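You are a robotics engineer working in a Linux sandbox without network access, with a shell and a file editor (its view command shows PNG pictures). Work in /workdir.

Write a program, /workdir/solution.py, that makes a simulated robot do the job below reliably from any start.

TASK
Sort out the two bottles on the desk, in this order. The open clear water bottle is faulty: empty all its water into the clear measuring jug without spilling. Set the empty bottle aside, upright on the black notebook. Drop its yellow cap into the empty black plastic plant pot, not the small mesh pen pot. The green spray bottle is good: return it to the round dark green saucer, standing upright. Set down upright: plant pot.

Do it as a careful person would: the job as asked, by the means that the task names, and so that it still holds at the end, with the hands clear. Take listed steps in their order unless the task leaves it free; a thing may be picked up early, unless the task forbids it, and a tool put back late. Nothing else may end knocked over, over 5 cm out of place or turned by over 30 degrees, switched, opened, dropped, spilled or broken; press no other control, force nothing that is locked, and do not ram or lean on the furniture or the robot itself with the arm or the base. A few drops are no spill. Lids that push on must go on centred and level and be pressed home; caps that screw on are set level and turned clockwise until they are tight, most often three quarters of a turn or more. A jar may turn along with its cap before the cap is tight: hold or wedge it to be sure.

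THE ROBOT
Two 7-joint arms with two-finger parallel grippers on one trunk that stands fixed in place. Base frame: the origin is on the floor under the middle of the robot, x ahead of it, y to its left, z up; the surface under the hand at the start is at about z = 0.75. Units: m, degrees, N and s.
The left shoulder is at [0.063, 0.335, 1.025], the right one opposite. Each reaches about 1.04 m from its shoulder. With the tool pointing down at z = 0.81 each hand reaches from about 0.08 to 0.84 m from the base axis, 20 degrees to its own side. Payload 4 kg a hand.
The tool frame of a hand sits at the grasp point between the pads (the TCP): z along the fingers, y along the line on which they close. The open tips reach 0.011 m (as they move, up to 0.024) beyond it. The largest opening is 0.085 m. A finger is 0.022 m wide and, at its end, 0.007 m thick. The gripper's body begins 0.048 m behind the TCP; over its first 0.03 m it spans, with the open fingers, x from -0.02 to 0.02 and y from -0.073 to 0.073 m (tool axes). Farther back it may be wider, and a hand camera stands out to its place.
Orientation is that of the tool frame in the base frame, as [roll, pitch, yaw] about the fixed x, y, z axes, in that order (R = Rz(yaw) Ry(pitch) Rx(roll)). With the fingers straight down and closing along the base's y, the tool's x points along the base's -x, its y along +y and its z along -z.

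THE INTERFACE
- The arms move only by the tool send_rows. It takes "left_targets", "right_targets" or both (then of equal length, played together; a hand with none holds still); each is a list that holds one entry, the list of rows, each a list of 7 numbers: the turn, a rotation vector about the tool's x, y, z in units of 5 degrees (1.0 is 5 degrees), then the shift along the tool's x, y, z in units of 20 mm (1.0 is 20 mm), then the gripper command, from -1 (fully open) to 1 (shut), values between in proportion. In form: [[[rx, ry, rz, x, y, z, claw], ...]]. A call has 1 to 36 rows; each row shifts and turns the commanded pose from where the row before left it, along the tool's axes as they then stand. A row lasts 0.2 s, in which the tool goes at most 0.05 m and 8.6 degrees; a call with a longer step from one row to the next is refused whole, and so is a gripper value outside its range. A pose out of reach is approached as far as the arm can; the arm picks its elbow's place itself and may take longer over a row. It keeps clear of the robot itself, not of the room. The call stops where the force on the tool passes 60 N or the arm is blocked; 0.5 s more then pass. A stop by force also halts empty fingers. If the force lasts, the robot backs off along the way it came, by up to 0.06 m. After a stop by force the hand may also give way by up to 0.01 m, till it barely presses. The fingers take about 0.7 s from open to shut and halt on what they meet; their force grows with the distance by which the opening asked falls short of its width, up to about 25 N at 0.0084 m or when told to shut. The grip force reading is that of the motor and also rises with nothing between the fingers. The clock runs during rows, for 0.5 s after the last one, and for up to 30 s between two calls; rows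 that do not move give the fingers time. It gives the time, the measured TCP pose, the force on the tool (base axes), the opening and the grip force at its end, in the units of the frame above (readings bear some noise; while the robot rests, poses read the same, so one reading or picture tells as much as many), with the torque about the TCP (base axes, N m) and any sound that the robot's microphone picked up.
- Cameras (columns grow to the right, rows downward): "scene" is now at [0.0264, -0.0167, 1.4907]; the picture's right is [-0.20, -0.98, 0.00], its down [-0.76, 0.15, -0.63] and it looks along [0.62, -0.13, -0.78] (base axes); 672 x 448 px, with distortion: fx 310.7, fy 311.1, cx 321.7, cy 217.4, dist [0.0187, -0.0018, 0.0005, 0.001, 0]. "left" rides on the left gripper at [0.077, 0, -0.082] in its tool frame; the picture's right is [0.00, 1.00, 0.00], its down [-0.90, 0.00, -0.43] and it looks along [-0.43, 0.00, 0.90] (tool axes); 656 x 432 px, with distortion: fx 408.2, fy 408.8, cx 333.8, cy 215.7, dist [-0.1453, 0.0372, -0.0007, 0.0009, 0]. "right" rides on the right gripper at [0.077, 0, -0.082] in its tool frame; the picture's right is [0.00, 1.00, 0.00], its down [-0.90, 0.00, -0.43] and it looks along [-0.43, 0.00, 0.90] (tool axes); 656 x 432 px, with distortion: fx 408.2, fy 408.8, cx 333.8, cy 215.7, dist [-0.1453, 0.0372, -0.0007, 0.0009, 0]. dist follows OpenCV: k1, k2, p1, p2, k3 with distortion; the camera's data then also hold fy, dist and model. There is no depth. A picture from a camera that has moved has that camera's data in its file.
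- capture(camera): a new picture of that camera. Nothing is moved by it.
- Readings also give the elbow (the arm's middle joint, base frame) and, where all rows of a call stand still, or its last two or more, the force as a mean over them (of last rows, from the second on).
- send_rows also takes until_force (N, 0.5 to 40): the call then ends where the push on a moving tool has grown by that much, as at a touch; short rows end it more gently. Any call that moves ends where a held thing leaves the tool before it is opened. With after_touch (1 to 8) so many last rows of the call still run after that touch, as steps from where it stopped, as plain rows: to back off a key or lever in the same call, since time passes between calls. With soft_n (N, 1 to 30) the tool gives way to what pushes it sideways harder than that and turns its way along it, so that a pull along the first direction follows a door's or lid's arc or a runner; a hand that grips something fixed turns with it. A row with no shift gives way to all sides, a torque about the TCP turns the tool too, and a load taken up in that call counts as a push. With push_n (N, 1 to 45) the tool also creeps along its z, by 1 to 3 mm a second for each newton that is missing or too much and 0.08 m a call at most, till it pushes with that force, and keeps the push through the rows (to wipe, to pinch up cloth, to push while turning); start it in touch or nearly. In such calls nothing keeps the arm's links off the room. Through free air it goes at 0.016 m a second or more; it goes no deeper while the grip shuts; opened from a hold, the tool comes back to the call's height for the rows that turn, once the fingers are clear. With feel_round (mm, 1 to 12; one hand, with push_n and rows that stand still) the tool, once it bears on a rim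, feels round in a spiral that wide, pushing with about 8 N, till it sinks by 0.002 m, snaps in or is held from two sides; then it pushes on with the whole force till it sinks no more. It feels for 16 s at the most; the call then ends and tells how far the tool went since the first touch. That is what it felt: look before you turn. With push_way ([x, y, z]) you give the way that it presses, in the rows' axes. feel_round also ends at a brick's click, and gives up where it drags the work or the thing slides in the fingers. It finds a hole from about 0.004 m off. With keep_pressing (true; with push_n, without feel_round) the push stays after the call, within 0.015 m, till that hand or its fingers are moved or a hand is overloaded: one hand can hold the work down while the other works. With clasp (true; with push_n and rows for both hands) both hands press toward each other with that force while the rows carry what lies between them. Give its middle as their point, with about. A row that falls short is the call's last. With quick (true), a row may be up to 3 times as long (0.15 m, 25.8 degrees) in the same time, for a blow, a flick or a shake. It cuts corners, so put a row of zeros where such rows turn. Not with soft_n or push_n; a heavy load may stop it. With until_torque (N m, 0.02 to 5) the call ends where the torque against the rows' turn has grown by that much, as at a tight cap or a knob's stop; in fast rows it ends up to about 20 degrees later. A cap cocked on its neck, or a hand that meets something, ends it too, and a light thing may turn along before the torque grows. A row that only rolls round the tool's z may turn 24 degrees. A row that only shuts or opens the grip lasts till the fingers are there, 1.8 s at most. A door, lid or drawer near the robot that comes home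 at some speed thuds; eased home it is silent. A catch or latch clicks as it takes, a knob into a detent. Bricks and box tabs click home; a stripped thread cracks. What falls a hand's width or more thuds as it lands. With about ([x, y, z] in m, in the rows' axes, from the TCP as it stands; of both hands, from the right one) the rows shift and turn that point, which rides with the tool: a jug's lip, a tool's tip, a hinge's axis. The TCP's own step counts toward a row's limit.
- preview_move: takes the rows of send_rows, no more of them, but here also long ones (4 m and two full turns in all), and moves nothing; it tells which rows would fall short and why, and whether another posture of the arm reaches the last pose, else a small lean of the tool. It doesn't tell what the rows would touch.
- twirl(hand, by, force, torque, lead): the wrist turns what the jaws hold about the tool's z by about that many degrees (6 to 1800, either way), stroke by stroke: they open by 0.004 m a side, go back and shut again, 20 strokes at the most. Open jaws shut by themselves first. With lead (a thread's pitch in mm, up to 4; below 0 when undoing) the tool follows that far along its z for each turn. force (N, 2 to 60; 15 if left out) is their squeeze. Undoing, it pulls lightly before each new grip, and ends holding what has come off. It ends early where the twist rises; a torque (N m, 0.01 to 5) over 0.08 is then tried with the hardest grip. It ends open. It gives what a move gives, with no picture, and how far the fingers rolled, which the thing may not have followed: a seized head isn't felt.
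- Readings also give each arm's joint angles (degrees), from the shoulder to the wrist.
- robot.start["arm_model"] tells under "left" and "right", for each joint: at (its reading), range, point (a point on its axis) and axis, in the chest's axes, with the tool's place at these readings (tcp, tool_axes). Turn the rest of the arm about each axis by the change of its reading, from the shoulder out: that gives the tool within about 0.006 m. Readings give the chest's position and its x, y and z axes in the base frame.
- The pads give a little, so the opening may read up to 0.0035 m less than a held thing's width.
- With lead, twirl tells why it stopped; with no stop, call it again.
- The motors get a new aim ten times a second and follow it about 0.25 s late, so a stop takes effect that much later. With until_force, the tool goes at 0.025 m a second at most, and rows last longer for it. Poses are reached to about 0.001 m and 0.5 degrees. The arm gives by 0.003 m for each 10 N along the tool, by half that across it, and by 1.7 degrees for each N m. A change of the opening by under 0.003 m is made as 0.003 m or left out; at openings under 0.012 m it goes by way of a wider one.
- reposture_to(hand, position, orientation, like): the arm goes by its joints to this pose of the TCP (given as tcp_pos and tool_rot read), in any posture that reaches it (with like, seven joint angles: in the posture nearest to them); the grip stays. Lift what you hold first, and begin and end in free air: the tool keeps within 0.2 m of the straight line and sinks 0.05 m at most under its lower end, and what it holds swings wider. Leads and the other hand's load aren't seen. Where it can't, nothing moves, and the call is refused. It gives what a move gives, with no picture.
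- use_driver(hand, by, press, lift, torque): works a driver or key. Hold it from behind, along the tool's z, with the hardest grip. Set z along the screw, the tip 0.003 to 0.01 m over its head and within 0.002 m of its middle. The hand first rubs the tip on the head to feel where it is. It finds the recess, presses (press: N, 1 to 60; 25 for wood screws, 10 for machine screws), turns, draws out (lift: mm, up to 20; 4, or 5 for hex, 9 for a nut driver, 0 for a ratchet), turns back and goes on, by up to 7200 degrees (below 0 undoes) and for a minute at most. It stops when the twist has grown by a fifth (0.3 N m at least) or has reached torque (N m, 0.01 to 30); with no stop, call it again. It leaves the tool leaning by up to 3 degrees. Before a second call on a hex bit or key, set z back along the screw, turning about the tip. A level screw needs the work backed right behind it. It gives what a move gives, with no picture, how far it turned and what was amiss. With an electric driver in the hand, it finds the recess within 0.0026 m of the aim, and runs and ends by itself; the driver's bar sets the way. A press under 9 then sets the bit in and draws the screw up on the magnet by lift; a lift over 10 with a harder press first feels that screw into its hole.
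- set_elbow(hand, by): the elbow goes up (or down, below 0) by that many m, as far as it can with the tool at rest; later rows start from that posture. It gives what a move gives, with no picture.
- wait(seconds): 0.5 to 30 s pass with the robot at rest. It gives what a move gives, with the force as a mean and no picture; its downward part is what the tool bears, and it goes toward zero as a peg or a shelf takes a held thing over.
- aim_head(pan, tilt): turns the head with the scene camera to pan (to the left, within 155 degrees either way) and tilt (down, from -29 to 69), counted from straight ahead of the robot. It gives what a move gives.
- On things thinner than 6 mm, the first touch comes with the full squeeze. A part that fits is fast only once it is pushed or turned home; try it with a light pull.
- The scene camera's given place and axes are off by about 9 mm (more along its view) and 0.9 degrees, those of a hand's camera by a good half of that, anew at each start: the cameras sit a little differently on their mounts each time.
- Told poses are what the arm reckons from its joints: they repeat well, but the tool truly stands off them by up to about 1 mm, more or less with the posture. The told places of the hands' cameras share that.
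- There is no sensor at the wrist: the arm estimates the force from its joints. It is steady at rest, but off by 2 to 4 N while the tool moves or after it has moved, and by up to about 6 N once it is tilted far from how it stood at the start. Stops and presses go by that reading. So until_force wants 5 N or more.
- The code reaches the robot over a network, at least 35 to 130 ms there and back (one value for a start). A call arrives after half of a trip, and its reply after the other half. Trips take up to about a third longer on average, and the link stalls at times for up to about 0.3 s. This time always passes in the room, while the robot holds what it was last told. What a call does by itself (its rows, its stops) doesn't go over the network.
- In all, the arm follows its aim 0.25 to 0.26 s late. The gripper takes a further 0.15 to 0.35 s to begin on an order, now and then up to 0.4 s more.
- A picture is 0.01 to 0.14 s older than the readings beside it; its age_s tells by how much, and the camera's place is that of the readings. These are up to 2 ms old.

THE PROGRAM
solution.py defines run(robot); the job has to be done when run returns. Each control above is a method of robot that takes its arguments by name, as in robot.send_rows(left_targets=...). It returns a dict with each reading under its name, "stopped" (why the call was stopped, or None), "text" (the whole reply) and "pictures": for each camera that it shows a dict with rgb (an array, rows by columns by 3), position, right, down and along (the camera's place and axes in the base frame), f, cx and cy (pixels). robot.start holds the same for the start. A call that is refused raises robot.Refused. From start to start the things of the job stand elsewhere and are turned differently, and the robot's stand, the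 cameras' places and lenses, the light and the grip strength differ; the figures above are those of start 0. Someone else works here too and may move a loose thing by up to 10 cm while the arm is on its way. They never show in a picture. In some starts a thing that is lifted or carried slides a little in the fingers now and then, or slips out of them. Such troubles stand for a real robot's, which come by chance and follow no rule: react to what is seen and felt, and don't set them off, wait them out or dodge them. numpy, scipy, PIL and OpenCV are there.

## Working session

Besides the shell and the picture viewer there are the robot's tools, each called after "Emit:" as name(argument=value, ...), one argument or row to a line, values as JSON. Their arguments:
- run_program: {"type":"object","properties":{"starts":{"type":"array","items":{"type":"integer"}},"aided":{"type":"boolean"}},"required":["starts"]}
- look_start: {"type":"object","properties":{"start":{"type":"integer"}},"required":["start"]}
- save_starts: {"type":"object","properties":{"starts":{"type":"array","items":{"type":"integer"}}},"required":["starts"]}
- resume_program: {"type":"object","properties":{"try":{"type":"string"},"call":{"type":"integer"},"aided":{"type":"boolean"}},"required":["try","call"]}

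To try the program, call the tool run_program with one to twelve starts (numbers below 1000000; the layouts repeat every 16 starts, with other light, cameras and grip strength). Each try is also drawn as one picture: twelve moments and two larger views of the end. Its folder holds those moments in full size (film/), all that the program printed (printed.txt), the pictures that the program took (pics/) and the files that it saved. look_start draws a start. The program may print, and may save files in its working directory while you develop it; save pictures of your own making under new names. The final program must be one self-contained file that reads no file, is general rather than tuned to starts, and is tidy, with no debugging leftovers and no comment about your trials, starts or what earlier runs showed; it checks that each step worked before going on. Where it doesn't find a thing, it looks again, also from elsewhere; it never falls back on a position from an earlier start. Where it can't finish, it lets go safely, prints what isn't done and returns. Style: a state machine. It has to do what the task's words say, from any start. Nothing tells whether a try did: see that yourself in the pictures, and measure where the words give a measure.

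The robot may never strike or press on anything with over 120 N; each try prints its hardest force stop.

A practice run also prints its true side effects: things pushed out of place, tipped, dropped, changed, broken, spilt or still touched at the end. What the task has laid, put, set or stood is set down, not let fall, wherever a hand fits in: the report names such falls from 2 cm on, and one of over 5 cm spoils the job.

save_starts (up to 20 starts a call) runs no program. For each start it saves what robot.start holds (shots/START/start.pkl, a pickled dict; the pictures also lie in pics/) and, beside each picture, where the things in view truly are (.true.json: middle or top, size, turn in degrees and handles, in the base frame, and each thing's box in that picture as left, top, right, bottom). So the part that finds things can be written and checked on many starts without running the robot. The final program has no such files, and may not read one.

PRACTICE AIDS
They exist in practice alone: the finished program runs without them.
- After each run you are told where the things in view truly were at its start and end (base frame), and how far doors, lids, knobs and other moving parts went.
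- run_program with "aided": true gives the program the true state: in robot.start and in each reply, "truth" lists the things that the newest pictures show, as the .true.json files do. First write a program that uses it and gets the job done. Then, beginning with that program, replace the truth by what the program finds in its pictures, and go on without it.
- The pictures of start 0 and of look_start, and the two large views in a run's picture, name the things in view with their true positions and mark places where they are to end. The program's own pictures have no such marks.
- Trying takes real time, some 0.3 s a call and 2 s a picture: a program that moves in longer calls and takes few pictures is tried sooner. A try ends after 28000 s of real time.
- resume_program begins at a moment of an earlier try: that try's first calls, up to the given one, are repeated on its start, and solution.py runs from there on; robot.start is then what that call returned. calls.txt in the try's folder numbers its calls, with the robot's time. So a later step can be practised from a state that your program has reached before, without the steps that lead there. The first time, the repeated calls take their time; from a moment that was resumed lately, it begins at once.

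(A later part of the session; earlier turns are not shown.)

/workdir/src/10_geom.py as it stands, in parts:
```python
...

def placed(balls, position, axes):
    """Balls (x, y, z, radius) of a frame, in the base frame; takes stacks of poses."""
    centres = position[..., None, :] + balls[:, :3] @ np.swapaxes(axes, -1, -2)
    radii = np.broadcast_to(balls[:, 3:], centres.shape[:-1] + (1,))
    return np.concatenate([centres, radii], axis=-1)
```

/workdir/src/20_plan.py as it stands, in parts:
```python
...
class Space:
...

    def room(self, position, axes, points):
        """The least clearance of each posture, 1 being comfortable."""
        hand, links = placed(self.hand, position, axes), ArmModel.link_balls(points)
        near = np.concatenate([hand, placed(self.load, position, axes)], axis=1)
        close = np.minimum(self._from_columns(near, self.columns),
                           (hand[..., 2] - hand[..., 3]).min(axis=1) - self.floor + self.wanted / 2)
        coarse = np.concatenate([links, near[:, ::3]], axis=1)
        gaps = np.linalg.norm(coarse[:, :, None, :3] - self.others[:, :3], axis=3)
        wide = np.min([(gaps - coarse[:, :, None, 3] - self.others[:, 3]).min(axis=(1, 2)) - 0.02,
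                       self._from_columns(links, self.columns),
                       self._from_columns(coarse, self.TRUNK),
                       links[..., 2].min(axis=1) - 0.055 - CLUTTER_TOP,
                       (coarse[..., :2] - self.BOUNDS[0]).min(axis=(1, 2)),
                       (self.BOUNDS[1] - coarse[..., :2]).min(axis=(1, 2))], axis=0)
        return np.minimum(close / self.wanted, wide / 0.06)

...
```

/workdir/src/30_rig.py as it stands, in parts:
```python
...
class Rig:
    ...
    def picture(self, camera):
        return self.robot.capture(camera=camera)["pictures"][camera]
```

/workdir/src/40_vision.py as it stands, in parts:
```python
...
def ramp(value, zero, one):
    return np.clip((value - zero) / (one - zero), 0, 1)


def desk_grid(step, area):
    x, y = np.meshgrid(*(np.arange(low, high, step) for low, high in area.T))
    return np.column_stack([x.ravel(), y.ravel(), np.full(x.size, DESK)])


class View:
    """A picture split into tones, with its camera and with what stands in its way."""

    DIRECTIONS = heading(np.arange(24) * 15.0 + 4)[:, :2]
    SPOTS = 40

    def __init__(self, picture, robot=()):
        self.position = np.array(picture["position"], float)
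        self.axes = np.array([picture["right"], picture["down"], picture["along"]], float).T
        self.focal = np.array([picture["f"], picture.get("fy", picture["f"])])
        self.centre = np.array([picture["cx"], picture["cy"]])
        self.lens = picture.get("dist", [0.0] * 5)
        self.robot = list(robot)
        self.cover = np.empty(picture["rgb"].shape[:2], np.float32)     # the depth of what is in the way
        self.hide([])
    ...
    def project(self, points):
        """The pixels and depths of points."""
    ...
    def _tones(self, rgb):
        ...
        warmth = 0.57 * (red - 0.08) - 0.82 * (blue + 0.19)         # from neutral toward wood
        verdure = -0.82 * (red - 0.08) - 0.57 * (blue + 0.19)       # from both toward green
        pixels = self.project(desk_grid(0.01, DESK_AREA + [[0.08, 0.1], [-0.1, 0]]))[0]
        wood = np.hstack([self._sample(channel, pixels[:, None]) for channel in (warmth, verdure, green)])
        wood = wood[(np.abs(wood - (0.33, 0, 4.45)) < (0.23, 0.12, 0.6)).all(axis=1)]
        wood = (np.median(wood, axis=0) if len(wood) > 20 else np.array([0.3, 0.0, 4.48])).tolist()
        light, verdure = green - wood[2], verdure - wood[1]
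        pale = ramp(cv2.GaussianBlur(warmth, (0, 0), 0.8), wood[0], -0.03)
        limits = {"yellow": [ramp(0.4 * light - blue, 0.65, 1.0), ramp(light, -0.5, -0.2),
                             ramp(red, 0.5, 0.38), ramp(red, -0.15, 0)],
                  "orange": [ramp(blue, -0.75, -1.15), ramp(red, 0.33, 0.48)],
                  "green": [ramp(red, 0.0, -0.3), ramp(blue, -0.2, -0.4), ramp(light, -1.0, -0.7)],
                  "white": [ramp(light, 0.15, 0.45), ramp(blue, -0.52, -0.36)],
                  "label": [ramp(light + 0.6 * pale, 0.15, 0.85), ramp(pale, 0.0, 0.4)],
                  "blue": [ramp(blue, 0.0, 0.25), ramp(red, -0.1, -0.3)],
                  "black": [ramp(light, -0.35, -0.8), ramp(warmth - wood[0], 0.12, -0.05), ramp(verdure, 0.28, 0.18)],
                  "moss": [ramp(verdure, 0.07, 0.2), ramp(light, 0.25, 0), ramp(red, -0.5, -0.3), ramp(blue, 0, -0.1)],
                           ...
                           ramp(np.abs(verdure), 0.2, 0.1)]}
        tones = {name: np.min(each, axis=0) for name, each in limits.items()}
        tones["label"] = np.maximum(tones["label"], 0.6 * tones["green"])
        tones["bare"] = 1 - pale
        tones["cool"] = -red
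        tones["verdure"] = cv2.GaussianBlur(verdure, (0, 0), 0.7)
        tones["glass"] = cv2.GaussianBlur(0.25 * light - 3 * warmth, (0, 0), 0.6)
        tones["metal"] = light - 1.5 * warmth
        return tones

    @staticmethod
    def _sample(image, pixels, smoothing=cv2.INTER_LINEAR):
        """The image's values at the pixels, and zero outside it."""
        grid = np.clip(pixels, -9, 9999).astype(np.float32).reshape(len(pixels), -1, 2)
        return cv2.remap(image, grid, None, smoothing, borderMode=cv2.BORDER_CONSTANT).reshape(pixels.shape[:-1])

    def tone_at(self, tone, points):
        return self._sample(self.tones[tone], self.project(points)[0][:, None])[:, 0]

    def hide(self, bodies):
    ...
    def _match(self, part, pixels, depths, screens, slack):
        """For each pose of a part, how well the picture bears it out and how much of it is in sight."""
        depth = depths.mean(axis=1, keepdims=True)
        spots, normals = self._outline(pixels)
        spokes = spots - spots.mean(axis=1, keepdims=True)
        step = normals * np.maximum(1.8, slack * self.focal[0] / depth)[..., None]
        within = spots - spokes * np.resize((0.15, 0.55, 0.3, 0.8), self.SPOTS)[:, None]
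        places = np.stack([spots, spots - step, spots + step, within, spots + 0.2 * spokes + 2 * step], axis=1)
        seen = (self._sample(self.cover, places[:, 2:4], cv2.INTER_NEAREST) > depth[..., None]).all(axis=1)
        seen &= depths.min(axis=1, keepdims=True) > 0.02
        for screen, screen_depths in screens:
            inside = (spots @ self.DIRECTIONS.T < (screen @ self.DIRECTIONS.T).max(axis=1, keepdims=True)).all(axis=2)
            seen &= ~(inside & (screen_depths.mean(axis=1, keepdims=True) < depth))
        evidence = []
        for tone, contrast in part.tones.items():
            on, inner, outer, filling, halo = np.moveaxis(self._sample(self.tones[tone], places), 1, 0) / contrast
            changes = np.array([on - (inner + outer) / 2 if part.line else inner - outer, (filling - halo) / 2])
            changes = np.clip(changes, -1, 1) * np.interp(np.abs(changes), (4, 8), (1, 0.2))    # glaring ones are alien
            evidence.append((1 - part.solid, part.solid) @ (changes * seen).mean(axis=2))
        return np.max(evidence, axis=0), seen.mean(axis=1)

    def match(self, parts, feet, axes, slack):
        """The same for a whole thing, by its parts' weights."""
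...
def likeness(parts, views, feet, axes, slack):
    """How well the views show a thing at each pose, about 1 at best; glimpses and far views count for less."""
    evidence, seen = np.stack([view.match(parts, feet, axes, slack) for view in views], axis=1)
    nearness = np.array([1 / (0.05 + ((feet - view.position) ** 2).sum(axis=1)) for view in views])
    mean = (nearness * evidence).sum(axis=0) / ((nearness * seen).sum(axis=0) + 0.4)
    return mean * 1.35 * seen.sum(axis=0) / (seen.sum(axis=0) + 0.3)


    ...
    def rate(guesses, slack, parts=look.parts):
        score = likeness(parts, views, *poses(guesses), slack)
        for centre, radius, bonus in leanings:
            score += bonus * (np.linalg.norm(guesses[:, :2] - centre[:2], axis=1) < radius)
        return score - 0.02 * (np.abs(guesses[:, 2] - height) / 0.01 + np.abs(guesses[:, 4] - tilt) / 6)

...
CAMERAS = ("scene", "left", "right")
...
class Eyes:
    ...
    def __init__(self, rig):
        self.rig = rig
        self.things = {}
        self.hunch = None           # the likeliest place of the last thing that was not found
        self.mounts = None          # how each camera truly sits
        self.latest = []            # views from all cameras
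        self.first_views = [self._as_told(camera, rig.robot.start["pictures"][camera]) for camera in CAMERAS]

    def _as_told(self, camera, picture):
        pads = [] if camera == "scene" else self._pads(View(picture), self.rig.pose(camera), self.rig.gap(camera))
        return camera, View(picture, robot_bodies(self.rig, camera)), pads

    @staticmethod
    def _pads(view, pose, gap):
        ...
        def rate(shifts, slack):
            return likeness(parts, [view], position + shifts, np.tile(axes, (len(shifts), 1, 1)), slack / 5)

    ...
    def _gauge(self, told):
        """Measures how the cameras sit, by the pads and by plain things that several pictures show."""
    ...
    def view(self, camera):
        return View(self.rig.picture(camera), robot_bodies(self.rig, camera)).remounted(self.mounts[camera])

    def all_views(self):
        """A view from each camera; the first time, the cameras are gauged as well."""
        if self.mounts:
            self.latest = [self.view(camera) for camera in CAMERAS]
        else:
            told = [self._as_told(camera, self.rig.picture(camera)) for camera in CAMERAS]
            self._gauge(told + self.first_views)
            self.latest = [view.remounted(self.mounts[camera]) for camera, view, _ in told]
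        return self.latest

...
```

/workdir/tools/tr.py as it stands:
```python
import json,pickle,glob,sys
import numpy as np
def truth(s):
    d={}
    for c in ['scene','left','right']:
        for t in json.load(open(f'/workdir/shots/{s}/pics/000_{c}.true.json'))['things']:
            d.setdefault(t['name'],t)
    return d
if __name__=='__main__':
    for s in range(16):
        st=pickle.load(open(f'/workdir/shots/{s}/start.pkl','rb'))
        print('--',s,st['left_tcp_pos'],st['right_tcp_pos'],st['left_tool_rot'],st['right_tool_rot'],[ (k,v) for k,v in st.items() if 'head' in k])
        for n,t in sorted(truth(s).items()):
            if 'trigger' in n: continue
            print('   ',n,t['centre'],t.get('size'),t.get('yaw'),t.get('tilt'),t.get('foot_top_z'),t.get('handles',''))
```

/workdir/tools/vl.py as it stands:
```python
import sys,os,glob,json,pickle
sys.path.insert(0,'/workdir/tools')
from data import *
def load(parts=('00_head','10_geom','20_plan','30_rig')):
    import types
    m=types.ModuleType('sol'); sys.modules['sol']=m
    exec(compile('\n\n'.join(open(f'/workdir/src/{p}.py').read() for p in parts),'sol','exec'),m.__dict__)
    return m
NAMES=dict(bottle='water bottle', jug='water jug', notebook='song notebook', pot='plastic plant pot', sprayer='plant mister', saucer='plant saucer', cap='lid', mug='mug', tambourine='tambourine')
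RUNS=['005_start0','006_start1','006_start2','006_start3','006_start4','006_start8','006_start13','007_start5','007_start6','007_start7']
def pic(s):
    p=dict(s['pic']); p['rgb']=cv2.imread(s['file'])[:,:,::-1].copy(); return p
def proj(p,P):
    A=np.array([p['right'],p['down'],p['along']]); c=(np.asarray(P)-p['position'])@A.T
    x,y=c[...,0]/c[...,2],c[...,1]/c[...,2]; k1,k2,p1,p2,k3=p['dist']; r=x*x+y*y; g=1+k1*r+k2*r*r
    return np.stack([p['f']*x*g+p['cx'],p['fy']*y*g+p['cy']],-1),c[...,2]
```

```bash
cd /workdir && cat src/60_job.py
```

```text
# ---------------------------------------------------------------- the state machine

STEPS = {
    "pour": "empty the water bottle into the jug",
    "bottle": "stand the water bottle on the notebook",
    "cap": "drop the cap into the plant pot",
    "sprayer": "stand the spray bottle on the saucer",
}
HANDS = {"bottle": "left", "cap": "left", "sprayer": "right"}
FLOORS = {"bottle": CLUTTER_TOP, "cap": DESK - 0.01, "sprayer": DESK + SAUCER_HEIGHT}     # for the hand that holds it
GOALS = {"bottle": ("notebook", NOTEBOOK_HEIGHT), "sprayer": ("saucer", SAUCER_FLOOR)}
LOOKOUTS = [np.array([x, y, DESK]) for y in (0.38, 0.0, -0.38, 0.68) for x in (0.55, 0.78)]
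TRIES = 6           # setbacks that one state may have
LEG = 0.06          # a hand that comes down among the things looks about after each such stretch


class Job:
    """Each state is a method that does a step, checks it, and names the next state.

    survey -> take_bottle -> pour -> stand_bottle -> survey -> take_cap -> drop_cap
           -> survey -> take_sprayer -> stand_sprayer -> survey -> end
    A setback leads by recover to a new survey, and one too many to give_up.
    """

    def __init__(self, robot):
        self.rig = Rig(robot)
        self.eyes = Eyes(self.rig)
        self.things = self.eyes.things
        self.holds = {side: None for side in OTHER}
        self.taken_from = {}
        self.rests = {}             # where each hand was last parked
        self.done = set()
        self.setbacks = Counter()
        self.attempts = Counter()   # at each kind of grasp

    def run(self):
        state = "survey"
        while state != "end":
            try:
                state = getattr(self, state)()
            except Setback as setback:
                print(f"{state}: {setback}")
                self.setbacks[state] += 1
                state = "recover" if self.setbacks[state] < TRIES else "give_up"
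        for step, words in STEPS.items():
            if step not in self.done:
                print(f"Not done: {words}.")

    # ---- planning

    def space(self, side, hold=None, without=(), **settings):
        """What that arm has to mind with this hold, or with the one that it has."""
        hold, other_hold = hold or self.holds[side], self.holds[OTHER[side]]
        absent = [*without, *(each.name for each in (hold, other_hold) if each)]
        columns = [column for name, thing in self.things.items() if name not in absent
                   for column in columns_of(name, thing)]
        others = self.rig.balls(OTHER[side])
        if other_hold:
            others = np.vstack([others, placed(other_hold.balls(), *self.rig.pose(OTHER[side]))])
        space = Space(np.reshape(columns, (-1, 5)), others, hand_balls(hold.gap if hold else FULL_GAP),
                      hold.balls() if hold else NO_BALLS, FLOORS[hold.name] if hold else CLUTTER_TOP)
        return replace(space, **settings)

    def search(self, side):
        return Search(self.rig.arms[side], self.rig.joints(side))

    def goal(self, name):
        support, height = GOALS[name]
        return self.things[support].at(height)

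    def route(self, name, end):
        """The points by which a thing's foot gets above a spot.

        The heavy spray bottle stays close to the desk, and rises for what it has to cross.
        """
        if name != "sprayer":
            return [at_height(end, HIGH_LEVEL)]
        start, columns = self.things[name].foot, self.space(HANDS[name], without=(name,)).columns
        path = np.linspace(start[:2], end[:2], 20)[:, None]
        crossed = (np.linalg.norm(path - columns[:, :2], axis=2) - columns[:, 2]).min(axis=0) < 0.055
        low = columns[crossed, 3].max(initial=DESK) + SAG
        high = max(low, DESK + SAUCER_HEIGHT + SAG)
        rim = end + (start - end) / max(1.0, apart(start, end) / (SAUCER_RADIUS + 0.05))
        return [at_height(rim, low), at_height(rim, high), at_height(end, high)]

    def grasps(self, name):
        thing = self.things[name]
        if name == "cap":
            return [replace(way, cost=way.cost + self.eyes.clutter(way)) for way in cap_grasps(thing)]
        if not thing.upright:
            return fallen_grasps(name, thing)
        return bottle_grasps(thing) if name == "bottle" else sprayer_grasps(thing)

    def lift_level(self, name):
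        return self.route(name, self.goal(name))[0][2] if name in GOALS else HIGH_LEVEL

    def plan_take(self, name):
        """The grasp from which the rest of the step goes best; a kind that was tried twice gives way to others."""
        side = HANDS[name]
        grasps = [replace(way, cost=way.cost + 0.3 * (self.attempts[name, way.label[1:]] // 2))
                  for way in self.grasps(name)]
        floor = CLUTTER_TOP if self.things[name].upright and name != "cap" else DESK - 0.03
        search = self.search(side).swing(stretch(grasps, np.s_[:1]), self.space(side, floor=DESK + 0.18), seeds=36)
        plans = []
        for branch in search.split(lambda way: way.label[1:]):
            kind = [way for way in grasps if way.label[1:] == branch.first[0].label[1:]]
            hold = kind[0].hold
            space = self.space(side, hold, floor=floor, load=NO_BALLS)
            ways = [replace(lift, label=(way.label, lift.label)) for way in kind
                    for lift in lifts(hold, way.poses[-1], self.lift_level(name))]
            with suppress(Setback):
                branch.glide(stretch(kind, np.s_[1:]), replace(space, hand=hand_balls(hold.opening)), Way.same)
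                branch.glide(ways, space, lambda grasp, lift: grasp.label == lift.label[0])
                plans.append(self.plan_use(branch, hold))
                if branch.ease[0] > 0.8:
                    break
        if not plans:
            raise Setback(f"there is no way to take the {name} and go on")
        return max(plans, key=lambda plan: plan.merit)

    def plan_use(self, search, hold):
        """Carries a search on through all that is still to be done with the held thing."""
        if hold.name == "cap":
            return search.glide(cap_drops(self.things["pot"]), self.space("left", hold, without=("pot",)))
        if hold.name == "bottle" and "pour" not in self.done:
            self.plan_pour(search, hold)
        return self.plan_stand(search, hold, self.goal(hold.name))

    def plan_pour(self, search, hold, label=None):
        space = self.space("left", hold, floor=PIANO_TOP)
        ways = [way for way in pours(hold, self.things["jug"], space) if label in (None, way.label)]
        return search.glide(ways, space).glide(stretch(ways, np.s_[-3::-2]), space, Way.same)

    def plan_stand(self, search, hold, spot):
        side = HANDS[hold.name]
        ways, space = set_downs(hold, spot, self.route(hold.name, spot)), self.space(side, hold)
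        search.glide(stretch(ways, np.s_[:-2]), space)
        space = replace(space, hand=hand_balls(hold.opening), load=NO_BALLS)
        return search.glide(stretch(ways, np.s_[-2:]), space, Way.same)

    # ---- looking

    def viewpoint(self, side, target, yaws=range(-180, 180, 30), pitches=(55, 40, 70), distances=(0.45, 0.55)):
        """A posture in which a free hand's camera looks at the target."""
        space = self.space(side, floor=DESK + 0.24)
        ways = view_ways(target, yaws, pitches, distances, space.others)
        return self.search(side).swing(ways, space, seeds=12).first[1]

    def jug_viewpoint(self):
        return self.viewpoint("right", self.things["jug"].at(JUG_HEIGHT), pitches=(50, 40, 62), distances=(0.5, 0.58))

    def peek(self, side, posture):
        """A view from that posture; the arm comes back afterward."""
        back = self.rig.joints(side)
        self.rig.swing(side, posture)
        view = self.eyes.view(side)
        self.rig.swing(side, back)
        return view

    def park(self, side):
        """Takes a free hand out of the head's view, to where it overlooks its half of the desk."""
        if side not in self.rests or np.linalg.norm(self.rig.pose(side)[0] - self.rests[side]) > 0.02:
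            sign = 1 if side == "left" else -1
            self.rig.swing(side, self.viewpoint(side, np.array([0.62, 0.26 * sign, DESK + 0.03]),
                                                [-sign * yaw for yaw in (55, 70, 85)], (52, 62), (0.58,)))
            self.rests[side] = self.rig.pose(side)[0]

    def seek(self, name, views):
        """Takes closer looks for a thing: where it seems to be, and all over the desk."""
        views, tried = list(views), []
        hint = self.things.get(name) or self.things.get("pot") or Thing(LOOKOUTS[0])
        for lookout in sorted(LOOKOUTS, key=lambda spot: apart(spot, hint.foot)):
            if self.eyes.find(name, views):
                return
            for spot in (self.eyes.hunch, lookout):
                side = "left" if spot[1] >= 0 else "right"
                side = OTHER[side] if self.holds[side] else side
                if all(apart(spot, old) > 0.08 for old in tried):
                    tried.append(spot)
                    with suppress(Setback):
                        views.append(self.peek(side, self.viewpoint(side, spot, pitches=(60, 72))))
                    if self.eyes.find(name, views):
                        return
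        raise Setback(f"the {name} is not to be found")

    def peer_into_pot(self):
        posture = self.viewpoint("left", self.things["pot"].foot, pitches=(84, 78), distances=(0.42, 0.5))
        return self.eyes.cap_in_pot(self.peek("left", posture))

    def confirm(self, name, views, tolerance):
        """Brings a thing's place up to date, and makes sure that it is about where it was."""
        last = self.things[name]
        thing = self.eyes.find(name, views, MOVED)
        if thing is None:
            raise Setback(f"the {name} is no longer seen")
        turned = name == "sprayer" and last.upright and angle_between(thing.axes[:, 0], last.axes[:, 0]) > 20
        tipped = name != "cap" and angle_between(thing.axes[:, 2], last.axes[:, 2]) > 20
        if turned or tipped or apart(thing.foot, last.foot) > tolerance:
            raise Setback(f"the {name} has moved")
        if name == "jug":       # its clear handle shows best in the survey's views
            thing.axes = last.axes

    def look_about(self, side, views):
        """Makes sure that the tall things near a hand still stand where they stood."""
        load = self.holds[side] and self.held(side).name
        for name, thing in self.things.items():
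            near = name in TAKEN_RADII and name != load and apart(thing.foot, self.rig.pose(side)[0]) < 0.26
            if near and thing.upright and self.eyes.has_moved(name, views):
                raise Setback(f"the {name} has moved")

    def watch(self, side, name, posture):
        """Has the free hand check where a thing is and how the load sits in the other hand; gives its view."""
        views = [self.peek(OTHER[side], posture), self.eyes.view(side), self.eyes.view("scene")]
        self.holds[side] = self.eyes.as_held(self.held(side), self.rig.pose(side), views)
        self.confirm(name, views[::2], 0.03)
        return views[0]

    def stands_on_goal(self, name):
        thing = self.things[name]
        return thing.upright and apart(thing.foot, self.goal(name)) < 0.05

    # ---- handling

    def feels(self, side):
        """Whether the fingers still feel the held thing, whose last place is noted."""
        hold = self.holds[side]
        self.things[hold.name] = hold.thing(self.rig.pose(side))
        least = CAP_HEIGHT if hold.name == "cap" else hold.gap
        return least - 0.007 < self.rig.gap(side) < hold.gap + 0.007

    def held(self, side):
        if not self.feels(side):
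            raise Setback(f"the {self.holds[side].name} is not held properly")
        return self.holds[side]

    def descend(self, side, pose):
        """Comes down among the things in short legs, looking about after each."""
        for stop in between(self.rig.pose(side), pose, LEG, 90):
            self.rig.move(side, [stop], step=0.015, turn_step=4)
            self.look_about(side, self.eyes.all_views())

    def take(self, name):
        rig, side = self.rig, HANDS[name]
        plan = self.plan_take(name)
        (grasp, lookout), _, (lift, _) = plan.story[0][:3]
        self.attempts[name, grasp.label[1:]] += 1
        rig.swing(side, lookout)
        self.confirm(name, [self.eyes.view(side)], 0.03)
        grasp = labelled(self.grasps(name), grasp.label)
        if grasp.hold.opening < FULL_GAP:
            rig.grip(side, grasp.hold.opening)
        self.descend(side, grasp.poses[1])
        self.confirm(name, [self.eyes.view(side)], 0.015)
        grasp = labelled(self.grasps(name), grasp.label)
        rig.reach_in(side, grasp.poses[1:])
        rig.grip(side, 0)
        self.taken_from[name] = self.things[name].foot
        self.holds[side] = grasp.hold
        lift = labelled(lifts(grasp.hold, grasp.poses[-1], self.lift_level(name)), lift.label[1])
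        self.held(side)
        rig.move(side, lift.poses, step=0.015, turn_step=4)
        self.held(side)

    def release(self, side, poses):
        """Lets go, draws the hand off along the poses, and opens it wide."""
        opening = self.held(side).opening
        self.rig.grip(side, opening)
        self.holds[side] = None
        self.rig.move(side, poses, step=0.015)
        if opening < FULL_GAP:
            self.rig.grip(side, FULL_GAP)

    def tip_out(self, poses):
        """Tips the bottle along the poses, lets it drain, and rights it again whatever happens."""
        rig = self.rig
        try:
            rig.move("left", poses[:DRY_TILTS], step=0.02, turn_step=5)
            self.look_about("left", [self.peek("right", self.jug_viewpoint()), self.eyes.view("scene")])
            rig.move("left", poses[DRY_TILTS:-2], step=0.01, turn_step=1.2)
            rig.move("left", poses[-2:], step=0.01, turn_step=2)
            rig.call("wait", seconds=3)
            self.held("left")
        finally:
            tilt = angle_between(self.holds["left"].thing(rig.pose("left")).axes[:, 2], UP)
            passed = [pose for pose, each in zip(poses, POUR_TILTS) if each < max(tilt - 3, 1)]
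            rig.move("left", passed[::-1], step=0.02)

    def carry(self, side, spot):
        """Brings the held thing to hover over a spot, and tells the way's label."""
        way, _ = self.plan_stand(self.search(side), self.held(side), spot).first
        self.rig.move(side, way.poses[:-2], step=0.015, turn_step=4)
        self.descend(side, way.poses[-2])
        return way.label

    def set_down(self, side, spot, label):
        hover, down, *off = labelled(set_downs(self.held(side), spot), label).poses
        self.rig.move(side, [hover], step=0.01, turn_step=3)
        self.rig.lower_till_touch(side, down)
        self.release(side, off)

    def stand(self, name):
        side = HANDS[name]
        label = self.carry(side, self.goal(name))
        self.watch(side, GOALS[name][0], self.viewpoint(OTHER[side], self.goal(name) + 0.11 * UP))
        self.set_down(side, self.goal(name), label)
        self.done.add(name)
        return "survey"

    def put_back(self, side):
        """Stands the held thing where it was taken from, or else right below the hand."""
        rig, hold = self.rig, self.held(side)
        for spot in (self.taken_from[hold.name], self.things[hold.name].foot):
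            spot = at_height(spot, self.eyes.support(spot[None])[0])
            with suppress(Setback):
                self.set_down(side, spot, self.carry(side, spot))
                return
        rig.lower_till_touch(side, self.held(side).at_level(rig.pose(side), DESK))
        self.release(side, [backed(rig.pose(side), 0.085)])

    def clear_hand(self, side):
        """Draws an empty hand back and up from among the things, and opens it."""
        rig = self.rig
        if 0.004 < rig.gap(side) < FULL_GAP - 0.02:
            rig.grip(side, rig.gap(side) + 0.02)
        if rig.pose(side)[0][2] < DESK + 0.3:
            off = backed(rig.pose(side), 0.07)
            with suppress(Setback):
                rig.move(side, [off, raised(off, max(0.0, DESK + 0.3 - off[0][2]))], step=0.015)
        rig.grip(side, FULL_GAP)

    # ---- states

    def survey(self):
        """Looks over the desk, checks what has been done, and picks the next step."""
        for side in ("right", "left"):
            if not self.holds[side]:
                self.park(side)
        self.rig.call("aim_head", pan=0, tilt=50)
        views = self.eyes.all_views()
        held = [hold.name for hold in self.holds.values() if hold]
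        seen = [name for name in LOOKS if name in held or name == "cap" and name in self.done
                or self.eyes.find(name, views)]

        def need(*names):
            for name in names:
                if name not in seen:
                    self.seek(name, views)
                    seen.append(name)

        for name in self.done & GOALS.keys():
            need(GOALS[name][0], name)
            if not self.stands_on_goal(name):
                self.done.remove(name)
                raise Setback(f"the {name} does not stand on the {GOALS[name][0]}")
        if "bottle" not in self.done:
            need("pot", "sprayer", "notebook", "bottle", *(() if "pour" in self.done else ("jug",)))
            return "take_bottle" if "bottle" not in held else "stand_bottle" if "pour" in self.done else "pour"
        if "cap" not in self.done:
            need("pot")
            if "cap" not in seen and self.peer_into_pot():
                self.done.add("cap")
                return "survey"
            need("cap")
            return "drop_cap" if "cap" in held else "take_cap"
        if "sprayer" not in self.done:
            need("saucer", "sprayer")
            return "stand_sprayer" if "sprayer" in held else "take_sprayer"
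        return "end"

    def take_bottle(self):
        self.take("bottle")
        return "stand_bottle" if "pour" in self.done else "pour"

    def pour(self):
        """A bottle that gives no water when tipped out a second time is empty."""
        way, _ = self.plan_use(self.search("left"), self.held("left")).first
        self.rig.move("left", way.poses[:1], step=0.02, turn_step=5)
        posture = self.jug_viewpoint()
        for _ in range(2):
            before = self.watch("left", "jug", posture)
            self.tip_out(self.plan_pour(self.search("left"), self.holds["left"], way.label).first[0].poses)
            if self.eyes.water_came(before, self.peek("right", posture)):
                break
            print("pour: no water is seen to have come into the jug")
        self.done.add("pour")
        return "stand_bottle"

    def stand_bottle(self):
        return self.stand("bottle")

    def take_cap(self):
        self.take("cap")
        return "drop_cap"

    def drop_cap(self):
        rig = self.rig
        way, _ = self.plan_use(self.search("left"), self.held("left")).first
        rig.move("left", way.poses[:1], step=0.02)
        self.confirm("pot", [self.eyes.view("left")], 0.04)
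        way = labelled(cap_drops(self.things["pot"]), way.label)
        rig.move("left", way.poses[:1], step=0.015)
        self.descend("left", way.poses[1])
        self.release("left", way.poses[2:])
        del self.things["cap"]
        if not self.eyes.cap_in_pot(self.eyes.view("left")):
            raise Setback("the cap is not seen in the pot")
        self.done.add("cap")
        return "survey"

    def take_sprayer(self):
        self.take("sprayer")
        return "stand_sprayer"

    def stand_sprayer(self):
        return self.stand("sprayer")

    def recover(self):
        """Notes what has been lost and frees the hands; a hold that fails a second time is given up."""
        for side, hold in self.holds.items():
            if hold and not self.feels(side):
                self.holds[side] = None
            elif hold and hold.doubted:
                self.put_back(side)
            elif hold:
                hold.doubted = True
            if not self.holds[side]:
                self.clear_hand(side)
        return "survey"

    def give_up(self):
        """Sets down what is held and takes the hands away."""
        for side in OTHER:
            with suppress(Setback):
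                if self.holds[side]:
                    self.put_back(side)
            self.holds[side] = None
            with suppress(Setback):
                self.clear_hand(side)
                self.park(side)
        return "end"


def run(robot):
    Job(robot).run()
```

```bash
cd /workdir && cat tools/ev.py && cat tools/fake.py && ls runs | tail -30 && cat tools/sub.py
```

```text
import sys,time; sys.path.insert(0,'tools')
from vl import *
m=load(('00_head','10_geom','20_plan','30_rig','40_vision'))
np.set_printoptions(precision=2,suppress=True,linewidth=200)
def startpic(D,c):
    j=json.load(open(D['dir']+f'/pics/000_{c}.json')); j['rgb']=cv2.imread(D['dir']+f'/pics/000_{c}.png')[:,:,::-1].copy(); return j
class R:
    def __init__(s,D): s.start=dict(D['start'],pictures={c:startpic(D,c) for c in ('scene','left','right')})
def true(T,n):
    if isinstance(T,list): T={t['name']:t for t in T}
    t=T.get(NAMES[n])
    if not t: return None
    return m.Thing(np.array([*t['centre'][:2],t['foot_top_z'][0]])+{'jug':-0.0165,'sprayer':0.0095,'mug':-0.019}.get(n,0)*m.heading(t['yaw']),m.turn(m.UP,t['yaw']))
class Replay:
    """Eyes on recorded pictures."""
    def __init__(s,run):
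        s.D=shots(run); s.S=s.D['shots']; s.rig=m.Rig(R(s.D)); s.eyes=m.Eyes(s.rig); s.queue=[]
        s.rig.picture=lambda c:pic(s.queue.pop(0))
    def view(s,k):
        s.rig.readings=s.S[k]['readings']; s.queue=[s.S[k]]; return s.eyes.view(s.S[k]['camera'])
    def all(s,k=0):
        s.rig.readings=s.S[k]['readings']; s.queue=s.S[k:k+3]; return s.eyes.all_views()
    def truth(s,*ks): return {t['name']:t for k in ks for t in s.S[k]['truth']}
LAST=[]
_fit=m.fit
def fit(*a,**k):
    r=_fit(*a,**k); LAST.append(r[1]); return r
m.fit=fit
def err(f,t,n):
    sc='/'.join('%.2f'%x for x in LAST); LAST.clear()
    if f is None: return 'NONE '+sc
    if t is None: return '? '+sc
    d=1000*(f.foot-t.foot); y=''
    dy=m.bearing(f.axes[:,0])-m.bearing(t.axes[:,0])
    if n=='sprayer': y=' y%+d'%((dy+180)%360-180)
    if n=='notebook': y=' y%+d'%((dy+90)%180-90)
    return '%+d,%+d %s%s%s'%(d[0],d[1],sc,y,'' if f.upright else ' FALLEN')
if __name__=='__main__':
    for r in sys.argv[1:] or RUNS[1:]:
        t0=time.time(); P=Replay(r); V=P.all(); T=P.truth(0,1,2); LAST.clear()
        print(r,'cal %.1fs'%(time.time()-t0),*[(e*[1000,1000,1000,1,1,1]).round(1) for e in P.eyes.mounts.values()])
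        print('  ',' | '.join(n[:4]+' '+err(P.eyes.find(n,V),true(T,n),n) for n in m.LOOKS),'%.1fs'%(time.time()-t0))
"""kinematic stand-in for the robot with true things, to debug planning offline.  fake.py MODE N..."""
import sys,pickle,os,time,glob; sys.path.insert(0,'/workdir/tools')
import numpy as np
from scipy.spatial.transform import Rotation as Rot
from tr import truth
import vl
m=vl.load([os.path.basename(f)[:-3] for f in sorted(glob.glob('/workdir/src/[0-9]*.py'))])
def world(n):
    T=truth(n); W={}
    for k,name in vl.NAMES.items():
        t=T.get(name)
        if t: W[k]=m.Thing(np.array([*t['centre'][:2],.75])+{'jug':-0.0165,'sprayer':0.0095,'mug':-0.019}.get(k,0)*m.heading(t['yaw']),m.turn(m.UP,t['yaw']))
    W.setdefault('cap',m.Thing(np.array([.62,.42,.75])))
    W.setdefault('mug',m.Thing(W['notebook'].foot+[0,-.2,0]))
    return W
RAD=dict(bottle=.04,jug=.09,notebook=.11,pot=.07,sprayer=.05,saucer=.1,cap=.02,mug=.06,tambourine=.105)
class Fake:
    class Refused(Exception): pass
    def __init__(s,n,mode):
        s.rng=np.random.default_rng(n); n%=16
        s.start=pickle.load(open(f'/workdir/shots/{n}/start.pkl','rb')); s.W=world(n); s.mode=mode
        s.st={k:v for k,v in s.start.items() if k!='pictures'}; s.st['stopped']=None
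        s.arm={h:m.ArmModel(s.start['arm_model'][h],np.array(s.start['chest position'])) for h in('left','right')}
        s.q={h:np.radians(s.start[h+'_joint angles']) for h in s.arm}; s.held={}; s.rows=0; s.log=[]; s.claw={h:-1 for h in s.arm}
        if mode=='move':
            for k in ('bottle','jug','notebook','pot','sprayer','saucer','cap'):
                if s.rng.random()<.4:
                    for _ in range(50):
                        f=s.W[k].foot+s.rng.uniform(.05,.1)*m.heading(s.rng.uniform(0,360))
                        if .43+RAD[k]*.7<f[0]<.9-RAD[k]*.5 and all(m.apart(f,t.foot)>RAD[k]+RAD[j] for j,t in s.W.items() if j!=k): s.W[k].foot=f; break
    def pose(s,h):
        p,R,_,_=s.arm[h].forward(s.q[h][None]); return p[0],R[0]
    def out(s,stopped=None):
        for h in s.arm:
            p,R=s.pose(h); s.st[h+'_tcp_pos']=p.round(4).tolist(); s.st[h+'_tool_rot']=Rot.from_matrix(R).as_euler('xyz',degrees=True).tolist(); s.st[h+'_joint angles']=np.degrees(s.q[h]).tolist()
            if h in s.held: s.W[s.held[h].name]=s.held[h].thing((p,R))
        return dict(s.st,stopped=stopped)
    def send_rows(s,left_targets=None,right_targets=None,until_force=None,**k):
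        h='left' if left_targets else 'right'; p,R=s.pose(h)
        for r in (left_targets or right_targets)[0]:
            assert np.linalg.norm(r[3:6])<=2.5 and np.linalg.norm(r[:3])<=1.72,r
            p=p+R@np.array(r[3:6])*0.02; R=R@Rot.from_rotvec(np.array(r[:3])*5,degrees=True).as_matrix()
            s.q[h]=s.arm[h].follow(s.q[h][None],p,R,4)[0][0]; s.st['t']+=0.2
            if r[6]!=s.claw[h]:
                s.claw[h]=r[6]; s.st[h+'_finger_gap']=0.0425*(1-r[6]); s.out()
                was=s.held.pop(h,None)
                if r[6]==1:
                    for k in ('bottle','cap','sprayer'):
                        H=m.Hold.of(k,s.W[k],(p,R),dict(bottle=.0615,cap=.0315,sprayer=.024 if s.W[k].upright else .079)[k])
                        if np.linalg.norm(H.balls()[:,:3],axis=1).min()<.035: s.held[h]=H; s.st[h+'_finger_gap']=H.gap; s.rows=0
            if h in s.held:
                H=s.held[h]; t=H.thing((p,R)); s.rows+=1
                if until_force and t.foot[2]<s.eyes.support(t.foot[None])[0]: return s.out('touch')
                if s.mode==H.name and not until_force and ('pour' in s.job.done or H.name!='bottle'):
                  s.cnt=getattr(s,'cnt',0)+1; s.when=getattr(s,'when',s.rng.integers(3,14))
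                  if s.cnt==s.when:
                    del s.held[h]; s.st[h+'_finger_gap']=0.
                    for _ in range(200):
                        yaw=s.rng.uniform(0,360); f=t.foot+s.rng.normal(size=3)*.05; f[2]=.75+(m.LOOKS[H.name].lies or [[0]])[0][0]
                        T=m.Thing(f,Rot.from_euler('ZYZ',[yaw,90,s.rng.choice([90,-90])],degrees=True).as_matrix() if H.name!='cap' else np.eye(3))
                        if all(.46<T.at(z)[0]<.88 and all(m.apart(T.at(z),o.foot)>.035+RAD[j] for j,o in s.W.items() if j not in (H.name,'saucer','notebook','cap')) for z in (0,.07,.14,.21)): break
                    s.W[H.name]=T; s.log.append('drop %s yaw %d'%(f[:2].round(2),yaw)); return s.out('left the tool')
        return s.out()
    def reposture_to(s,hand,like,**k): s.st['t']+=2.5; s.q[hand]=np.radians(like); return s.out()
    def aim_head(s,**k): return s.out()
    def wait(s,**k): return s.out()
class Eyes(m.Eyes):
    def __init__(s,rig): s.rig=rig; s.things={}; s.hunch=np.array([.6,.3,.75]); rig.robot.eyes=s
    def view(s,c): return None
    def all_views(s): return [None]*3
    def find(s,name,views,reach=None):
        W=s.rig.robot.W
        if name not in W or name=='cap' and s.cap_in_pot(0): return None
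        t=W[name]; s.things[name]=m.Thing(t.foot.copy(),t.axes.copy()); return s.things[name]
    def cap_in_pot(s,v): W=s.rig.robot.W; return m.apart(W['cap'].foot,W['pot'].foot)<.04
    def as_held(s,hold,pose,views): return hold
    def has_moved(s,n,v): return m.apart(s.things[n].foot,s.rig.robot.W[n].foot)>.03
    def water_came(s,a,b): return True
    def clutter(s,g): return 0.0
m.Eyes=Eyes
if __name__=='__main__':
    for n in map(int,sys.argv[2:]):
        F=Fake(n,sys.argv[1]); t0=time.time(); job=F.job=m.Job(F); m.print=lambda *a:F.log.append('!!'+' '.join(map(str,a)))
        pt=job.plan_take
        def plan(name):
            p=pt(name); F.log.append('%s %s %.2f'%(name[:3],' '.join(str(w.label).replace(' ','') for w,_ in (p.story[0][0],p.story[0][3])),p.ease[0])); return p
        job.plan_take=plan; job.run()
        print(n,'t%d cpu%d'%(F.st['t'],time.time()-t0),' | '.join(F.log),flush=True)
024_start143
024_start144
024_start145
024_start146
024_start147
025_start138
026_start148
026_start149
026_start150
026_start151
026_start152
026_start153
026_start154
026_start155
026_start156
026_start157
026_start158
026_start159
027_start160
027_start161
027_start162
027_start163
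027_start164
027_start165
027_start166
027_start167
027_start168
027_start169
027_start170
027_start171
def sub(p,*pairs):
    p='/workdir/src/'+p; s=open(p).read()
    for a,b in pairs:
        assert s.count(a)==1,(p,a,s.count(a))
        s=s.replace(a,b)
    open(p,'w').write(s)
```

```bash
cd /workdir && export OMP_NUM_THREADS=1 && python3 - <<'E'
import sys; sys.path.insert(0,'tools'); from sub import sub
sub('10_geom.py',('''def placed(balls, position, axes):''','''def in_batches(function, *stacks, size=256):
    """The function's results for long stacks, worked out piece by piece to spare memory."""
    return np.concatenate([function(*(stack[first:first + size] for stack in stacks))
                           for first in range(0, len(stacks[0]), size)])


def placed(balls, position, axes):'''))
sub('20_plan.py',
('''    def room(self, position, axes, points):
        """The least clearance of each posture, 1 being comfortable."""
        hand, links''','''    def room(self, position, axes, points):
        """The least clearance of each posture, 1 being comfortable."""
        return in_batches(self._room, position, axes, points)

    def _room(self, position, axes, points):
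        hand, links'''))
sub('40_vision.py',
('''    evidence, seen = np.stack([view.match(parts, feet, axes, slack) for view in views], axis=1)
    nearness = np.array([1 / (0.05 + ((feet - view.position) ** 2).sum(axis=1)) for view in views])
    mean = (nearness * evidence).sum(axis=0) / ((nearness * seen).sum(axis=0) + 0.4)
    return mean * 1.35 * seen.sum(axis=0) / (seen.sum(axis=0) + 0.3)
''','''    def rate(feet, axes):
        evidence, seen = np.stack([view.match(parts, feet, axes, slack) for view in views], axis=1)
        nearness = np.array([1 / (0.05 + ((feet - view.position) ** 2).sum(axis=1)) for view in views])
        mean = (nearness * evidence).sum(axis=0) / ((nearness * seen).sum(axis=0) + 0.4)
        return mean * 1.35 * seen.sum(axis=0) / (seen.sum(axis=0) + 0.3)

    return in_batches(rate, feet, axes)
'''),
('''        if self.mounts:
            self.latest = [self.view(camera) for camera in CAMERAS]
        else:
            told = [self._as_told(camera, self.rig.picture(camera)) for camera in CAMERAS]
            self._gauge(told + self.first_views)
''','''        self.latest = []
        if self.mounts:
            self.latest = [self.view(camera) for camera in CAMERAS]
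        else:
            told = [self._as_told(camera, self.rig.picture(camera)) for camera in CAMERAS]
            self._gauge(told + self.first_views)
            self.first_views = []
'''))
E
sed -i "s/m=load(('00_head','10_geom','20_plan','30_rig','40_vision'))/m=load(('00_head','10_geom','20_plan','30_rig','40_vision','50_ways'))/" tools/ev.py
python3 tools/mem.py see; python3 tools/mem.py plan 9
```

```text
rss 90 hwm 90
replay                 cur   56 peak   95 MB | rss 198 hwm 198 | 0.3s
all                    cur   56 peak  148 MB | rss 256 hwm 257 | 5.4s
pot                    cur   56 peak   60 MB | rss 256 hwm 257 | 0.3s
notebook               cur   56 peak   60 MB | rss 256 hwm 257 | 0.3s
saucer                 cur   56 peak   62 MB | rss 256 hwm 257 | 0.4s
mug                    cur   56 peak   60 MB | rss 256 hwm 257 | 0.3s
tambourine             cur   56 peak   62 MB | rss 256 hwm 257 | 0.4s
sprayer                cur   56 peak   63 MB | rss 256 hwm 257 | 0.9s
bottle                 cur   56 peak   61 MB | rss 256 hwm 257 | 1.3s
jug                    cur   56 peak   62 MB | rss 256 hwm 257 | 1.4s
memory stick           cur   56 peak   60 MB | rss 256 hwm 257 | 0.3s
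cap                    cur   56 peak   60 MB | rss 256 hwm 257 | 0.4s
all                    cur  108 peak  148 MB | rss 260 hwm 260 | 0.1s
has_moved              cur   56 peak   62 MB | rss 260 hwm 260 | 0.9s
as_held                cur   56 peak   64 MB | rss 260 hwm 260 | 1.2s
rss 93 hwm 93
survey                 cur    2 peak    3 MB | rss 98 hwm 98 | 0.1s
take_bottle            cur    2 peak   14 MB | rss 102 hwm 110 | 4.3s
pour                   cur    2 peak   12 MB | rss 102 hwm 110 | 1.9s
stand_bottle           cur    2 peak    7 MB | rss 106 hwm 110 | 0.5s
survey                 cur    2 peak    4 MB | rss 106 hwm 110 | 0.1s
take_cap               cur    2 peak   20 MB | rss 109 hwm 124 | 2.7s
drop_cap               cur    2 peak    3 MB | rss 109 hwm 124 | 0.1s
survey                 cur    2 peak    3 MB | rss 109 hwm 124 | 0.0s
take_sprayer           cur    2 peak   13 MB | rss 104 hwm 124 | 1.7s
stand_sprayer          cur    2 peak    7 MB | rss 106 hwm 124 | 0.5s
```

```bash
cd /workdir && export OMP_NUM_THREADS=1 && python3 tools/ev.py 025_start138 > /tmp/before.txt; python3 - <<'E'
import sys; sys.path.insert(0,'tools'); from sub import sub
s=open('src/40_vision.py').read()
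a=s.index('        limits = {"yellow"'); b=s.index('        return tones\n')+len('        return tones\n')
old=s[a:b]
new='''        tones = {"yellow": all_of(ramp(0.4 * light - blue, 0.65, 1.0), ramp(light, -0.5, -0.2),
                                  ramp(red, 0.5, 0.38), ramp(red, -0.15, 0)),
                 "orange": all_of(ramp(blue, -0.75, -1.15), ramp(red, 0.33, 0.48)),
                 "green": all_of(ramp(red, 0.0, -0.3), ramp(blue, -0.2, -0.4), ramp(light, -1.0, -0.7)),
                 "white": all_of(ramp(light, 0.15, 0.45), ramp(blue, -0.52, -0.36)),
                 "label": all_of(ramp(light + 0.6 * pale, 0.15, 0.85), ramp(pale, 0.0, 0.4)),
                 "blue": all_of(ramp(blue, 0.0, 0.25), ramp(red, -0.1, -0.3)),
                 "black": all_of(ramp(light, -0.35, -0.8), ramp(warmth - wood[0], 0.12, -0.05),
                                 ramp(verdure, 0.28, 0.18)),
                 "moss": all_of(ramp(verdure, 0.07, 0.2), ramp(light, 0.25, 0),
                                ramp(red, -0.5, -0.3), ramp(blue, 0, -0.1)),
                 "grey": all_of(ramp(pale, 0.25, 0.75), ramp(light, 0.6, 0.35), ramp(light, -1.1, -0.8),
                                ramp(np.abs(verdure), 0.2, 0.1)),
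                 "bare": 1 - pale,
                 "cool": -red,
                 "verdure": cv2.GaussianBlur(verdure, (0, 0), 0.7),
                 "glass": cv2.GaussianBlur(0.25 * light - 3 * warmth, (0, 0), 0.6),
                 "metal": light - 1.5 * warmth}
        tones["label"] = np.maximum(tones["label"], 0.6 * tones["green"])
        return {name: np.rint(np.clip(tone, -15, 15) * self.SHADES).astype(np.int16) for name, tone in tones.items()}
'''
sub('40_vision.py',(old,new),
('''    SPOTS = 40
''','''    SPOTS = 40
    SHADES = 2048       # tones are kept in whole steps, so many to the unit
'''),
('''def desk_grid(step, area):''','''def all_of(*shares):
    return np.min(shares, axis=0)


def desk_grid(step, area):'''),
('''    def tone_at(self, tone, points):
        return self._sample(self.tones[tone], self.project(points)[0][:, None])[:, 0]
''','''    def _tone(self, tone, pixels):
        return self._sample(self.tones[tone], pixels) / np.float32(self.SHADES)

    def tone_at(self, tone, points):
        return self._tone(tone, self.project(points)[0][:, None])[:, 0]
'''),
('np.moveaxis(self._sample(self.tones[tone], places), 1, 0)','np.moveaxis(self._tone(tone, places), 1, 0)'))
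E
grep -n "\.tones" src/*.py; python3 tools/ev.py 025_start138 > /tmp/after.txt; cat /tmp/before.txt /tmp/after.txt; python3 tools/mem.py see; awk 'length > 120' src/[0-9]*.py
```

```text
src/40_vision.py:133:        self.tones = self._tones(picture["rgb"])
src/40_vision.py:192:        return self._sample(self.tones[tone], pixels) / np.float32(self.SHADES)
src/40_vision.py:230:        for tone, contrast in part.tones.items():
025_start138 cal 3.5s [ 3.3  1.6  4.  -0.6  0.2  0.4] [ 0.7 -2.2  3.8 -0.3  0.5 -0.2] [ 0.8  0.2  3.8 -0.5 -0.1  0.1]
025_start138 cal 3.6s [ 3.2  1.6  4.  -0.6  0.2  0.4] [ 0.8 -2.2  3.8 -0.3  0.5 -0.2] [ 0.8  0.2  3.8 -0.5 -0.1  0.1]
rss 90 hwm 90
replay                 cur   32 peak   57 MB | rss 159 hwm 159 | 0.3s
all                    cur   32 peak   86 MB | rss 192 hwm 193 | 5.4s
pot                    cur   32 peak   36 MB | rss 192 hwm 193 | 0.3s
notebook               cur   32 peak   35 MB | rss 192 hwm 193 | 0.3s
saucer                 cur   32 peak   37 MB | rss 192 hwm 193 | 0.4s
mug                    cur   32 peak   36 MB | rss 192 hwm 193 | 0.4s
tambourine             cur   32 peak   37 MB | rss 192 hwm 193 | 0.4s
sprayer                cur   32 peak   39 MB | rss 192 hwm 193 | 1.0s
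bottle                 cur   32 peak   36 MB | rss 192 hwm 193 | 1.3s
jug                    cur   32 peak   38 MB | rss 192 hwm 193 | 1.5s
memory stick           cur   32 peak   35 MB | rss 192 hwm 193 | 0.3s
cap                    cur   32 peak   36 MB | rss 192 hwm 193 | 0.4s
all                    cur   60 peak   86 MB | rss 194 hwm 194 | 0.1s
has_moved              cur   32 peak   37 MB | rss 194 hwm 194 | 0.9s
as_held                cur   32 peak   39 MB | rss 194 hwm 194 | 1.3sTraceback (most recent call last):
  File "/workdir/tools/ev.py", line 42, in <module>
    print('  ',' | '.join(n[:4]+' '+err(P.eyes.find(n,V),true(T,n),n) for n in m.LOOKS),'%.1fs'%(time.time()-t0))
               ~~~~~~~~~~^^^^^^^^^^^^^^^^^^^^^^^^^^^^^^^^^^^^^^^^^^^^^^^^^^^^^^^^^^^^^^
  File "/workdir/tools/ev.py", line 42, in <genexpr>
    print('  ',' | '.join(n[:4]+' '+err(P.eyes.find(n,V),true(T,n),n) for n in m.LOOKS),'%.1fs'%(time.time()-t0))
                                                         ~~~~^^^^^
  File "/workdir/tools/ev.py", line 11, in true
    t=T.get(NAMES[n])
            ~~~~~^^^
KeyError: 'memory stick'
Traceback (most recent call last):
  File "/workdir/tools/ev.py", line 42, in <module>
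    print('  ',' | '.join(n[:4]+' '+err(P.eyes.find(n,V),true(T,n),n) for n in m.LOOKS),'%.1fs'%(time.time()-t0))
               ~~~~~~~~~~^^^^^^^^^^^^^^^^^^^^^^^^^^^^^^^^^^^^^^^^^^^^^^^^^^^^^^^^^^^^^^
  File "/workdir/tools/ev.py", line 42, in <genexpr>
    print('  ',' | '.join(n[:4]+' '+err(P.eyes.find(n,V),true(T,n),n) for n in m.LOOKS),'%.1fs'%(time.time()-t0))
                                                         ~~~~^^^^^
  File "/workdir/tools/ev.py", line 11, in true
    t=T.get(NAMES[n])
            ~~~~~^^^
KeyError: 'memory stick'
```

```bash
cd /workdir && export OMP_NUM_THREADS=1 && sed -i 's/t=T.get(NAMES\[n\])/t=T.get(NAMES.get(n))/' tools/ev.py && cat tools/vl.py | head -40; ls runs/*/shots.pkl 2>/dev/null | wc -l; ls runs/025_start138 | head -20
```

```text
import sys,os,glob,json,pickle
sys.path.insert(0,'/workdir/tools')
from data import *
def load(parts=('00_head','10_geom','20_plan','30_rig')):
    import types
    m=types.ModuleType('sol'); sys.modules['sol']=m
    exec(compile('\n\n'.join(open(f'/workdir/src/{p}.py').read() for p in parts),'sol','exec'),m.__dict__)
    return m
NAMES=dict(bottle='water bottle', jug='water jug', notebook='song notebook', pot='plastic plant pot', sprayer='plant mister', saucer='plant saucer', cap='lid', mug='mug', tambourine='tambourine')
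RUNS=['005_start0','006_start1','006_start2','006_start3','006_start4','006_start8','006_start13','007_start5','007_start6','007_start7']
def pic(s):
    p=dict(s['pic']); p['rgb']=cv2.imread(s['file'])[:,:,::-1].copy(); return p
def proj(p,P):
    A=np.array([p['right'],p['down'],p['along']]); c=(np.asarray(P)-p['position'])@A.T
    x,y=c[...,0]/c[...,2],c[...,1]/c[...,2]; k1,k2,p1,p2,k3=p['dist']; r=x*x+y*y; g=1+k1*r+k2*r*r
    return np.stack([p['f']*x*g+p['cx'],p['fy']*y*g+p['cy']],-1),c[...,2]
103
calls.txt
film
film.png
log.txt
pics
printed.txt
shots.pkl
solution.py
```

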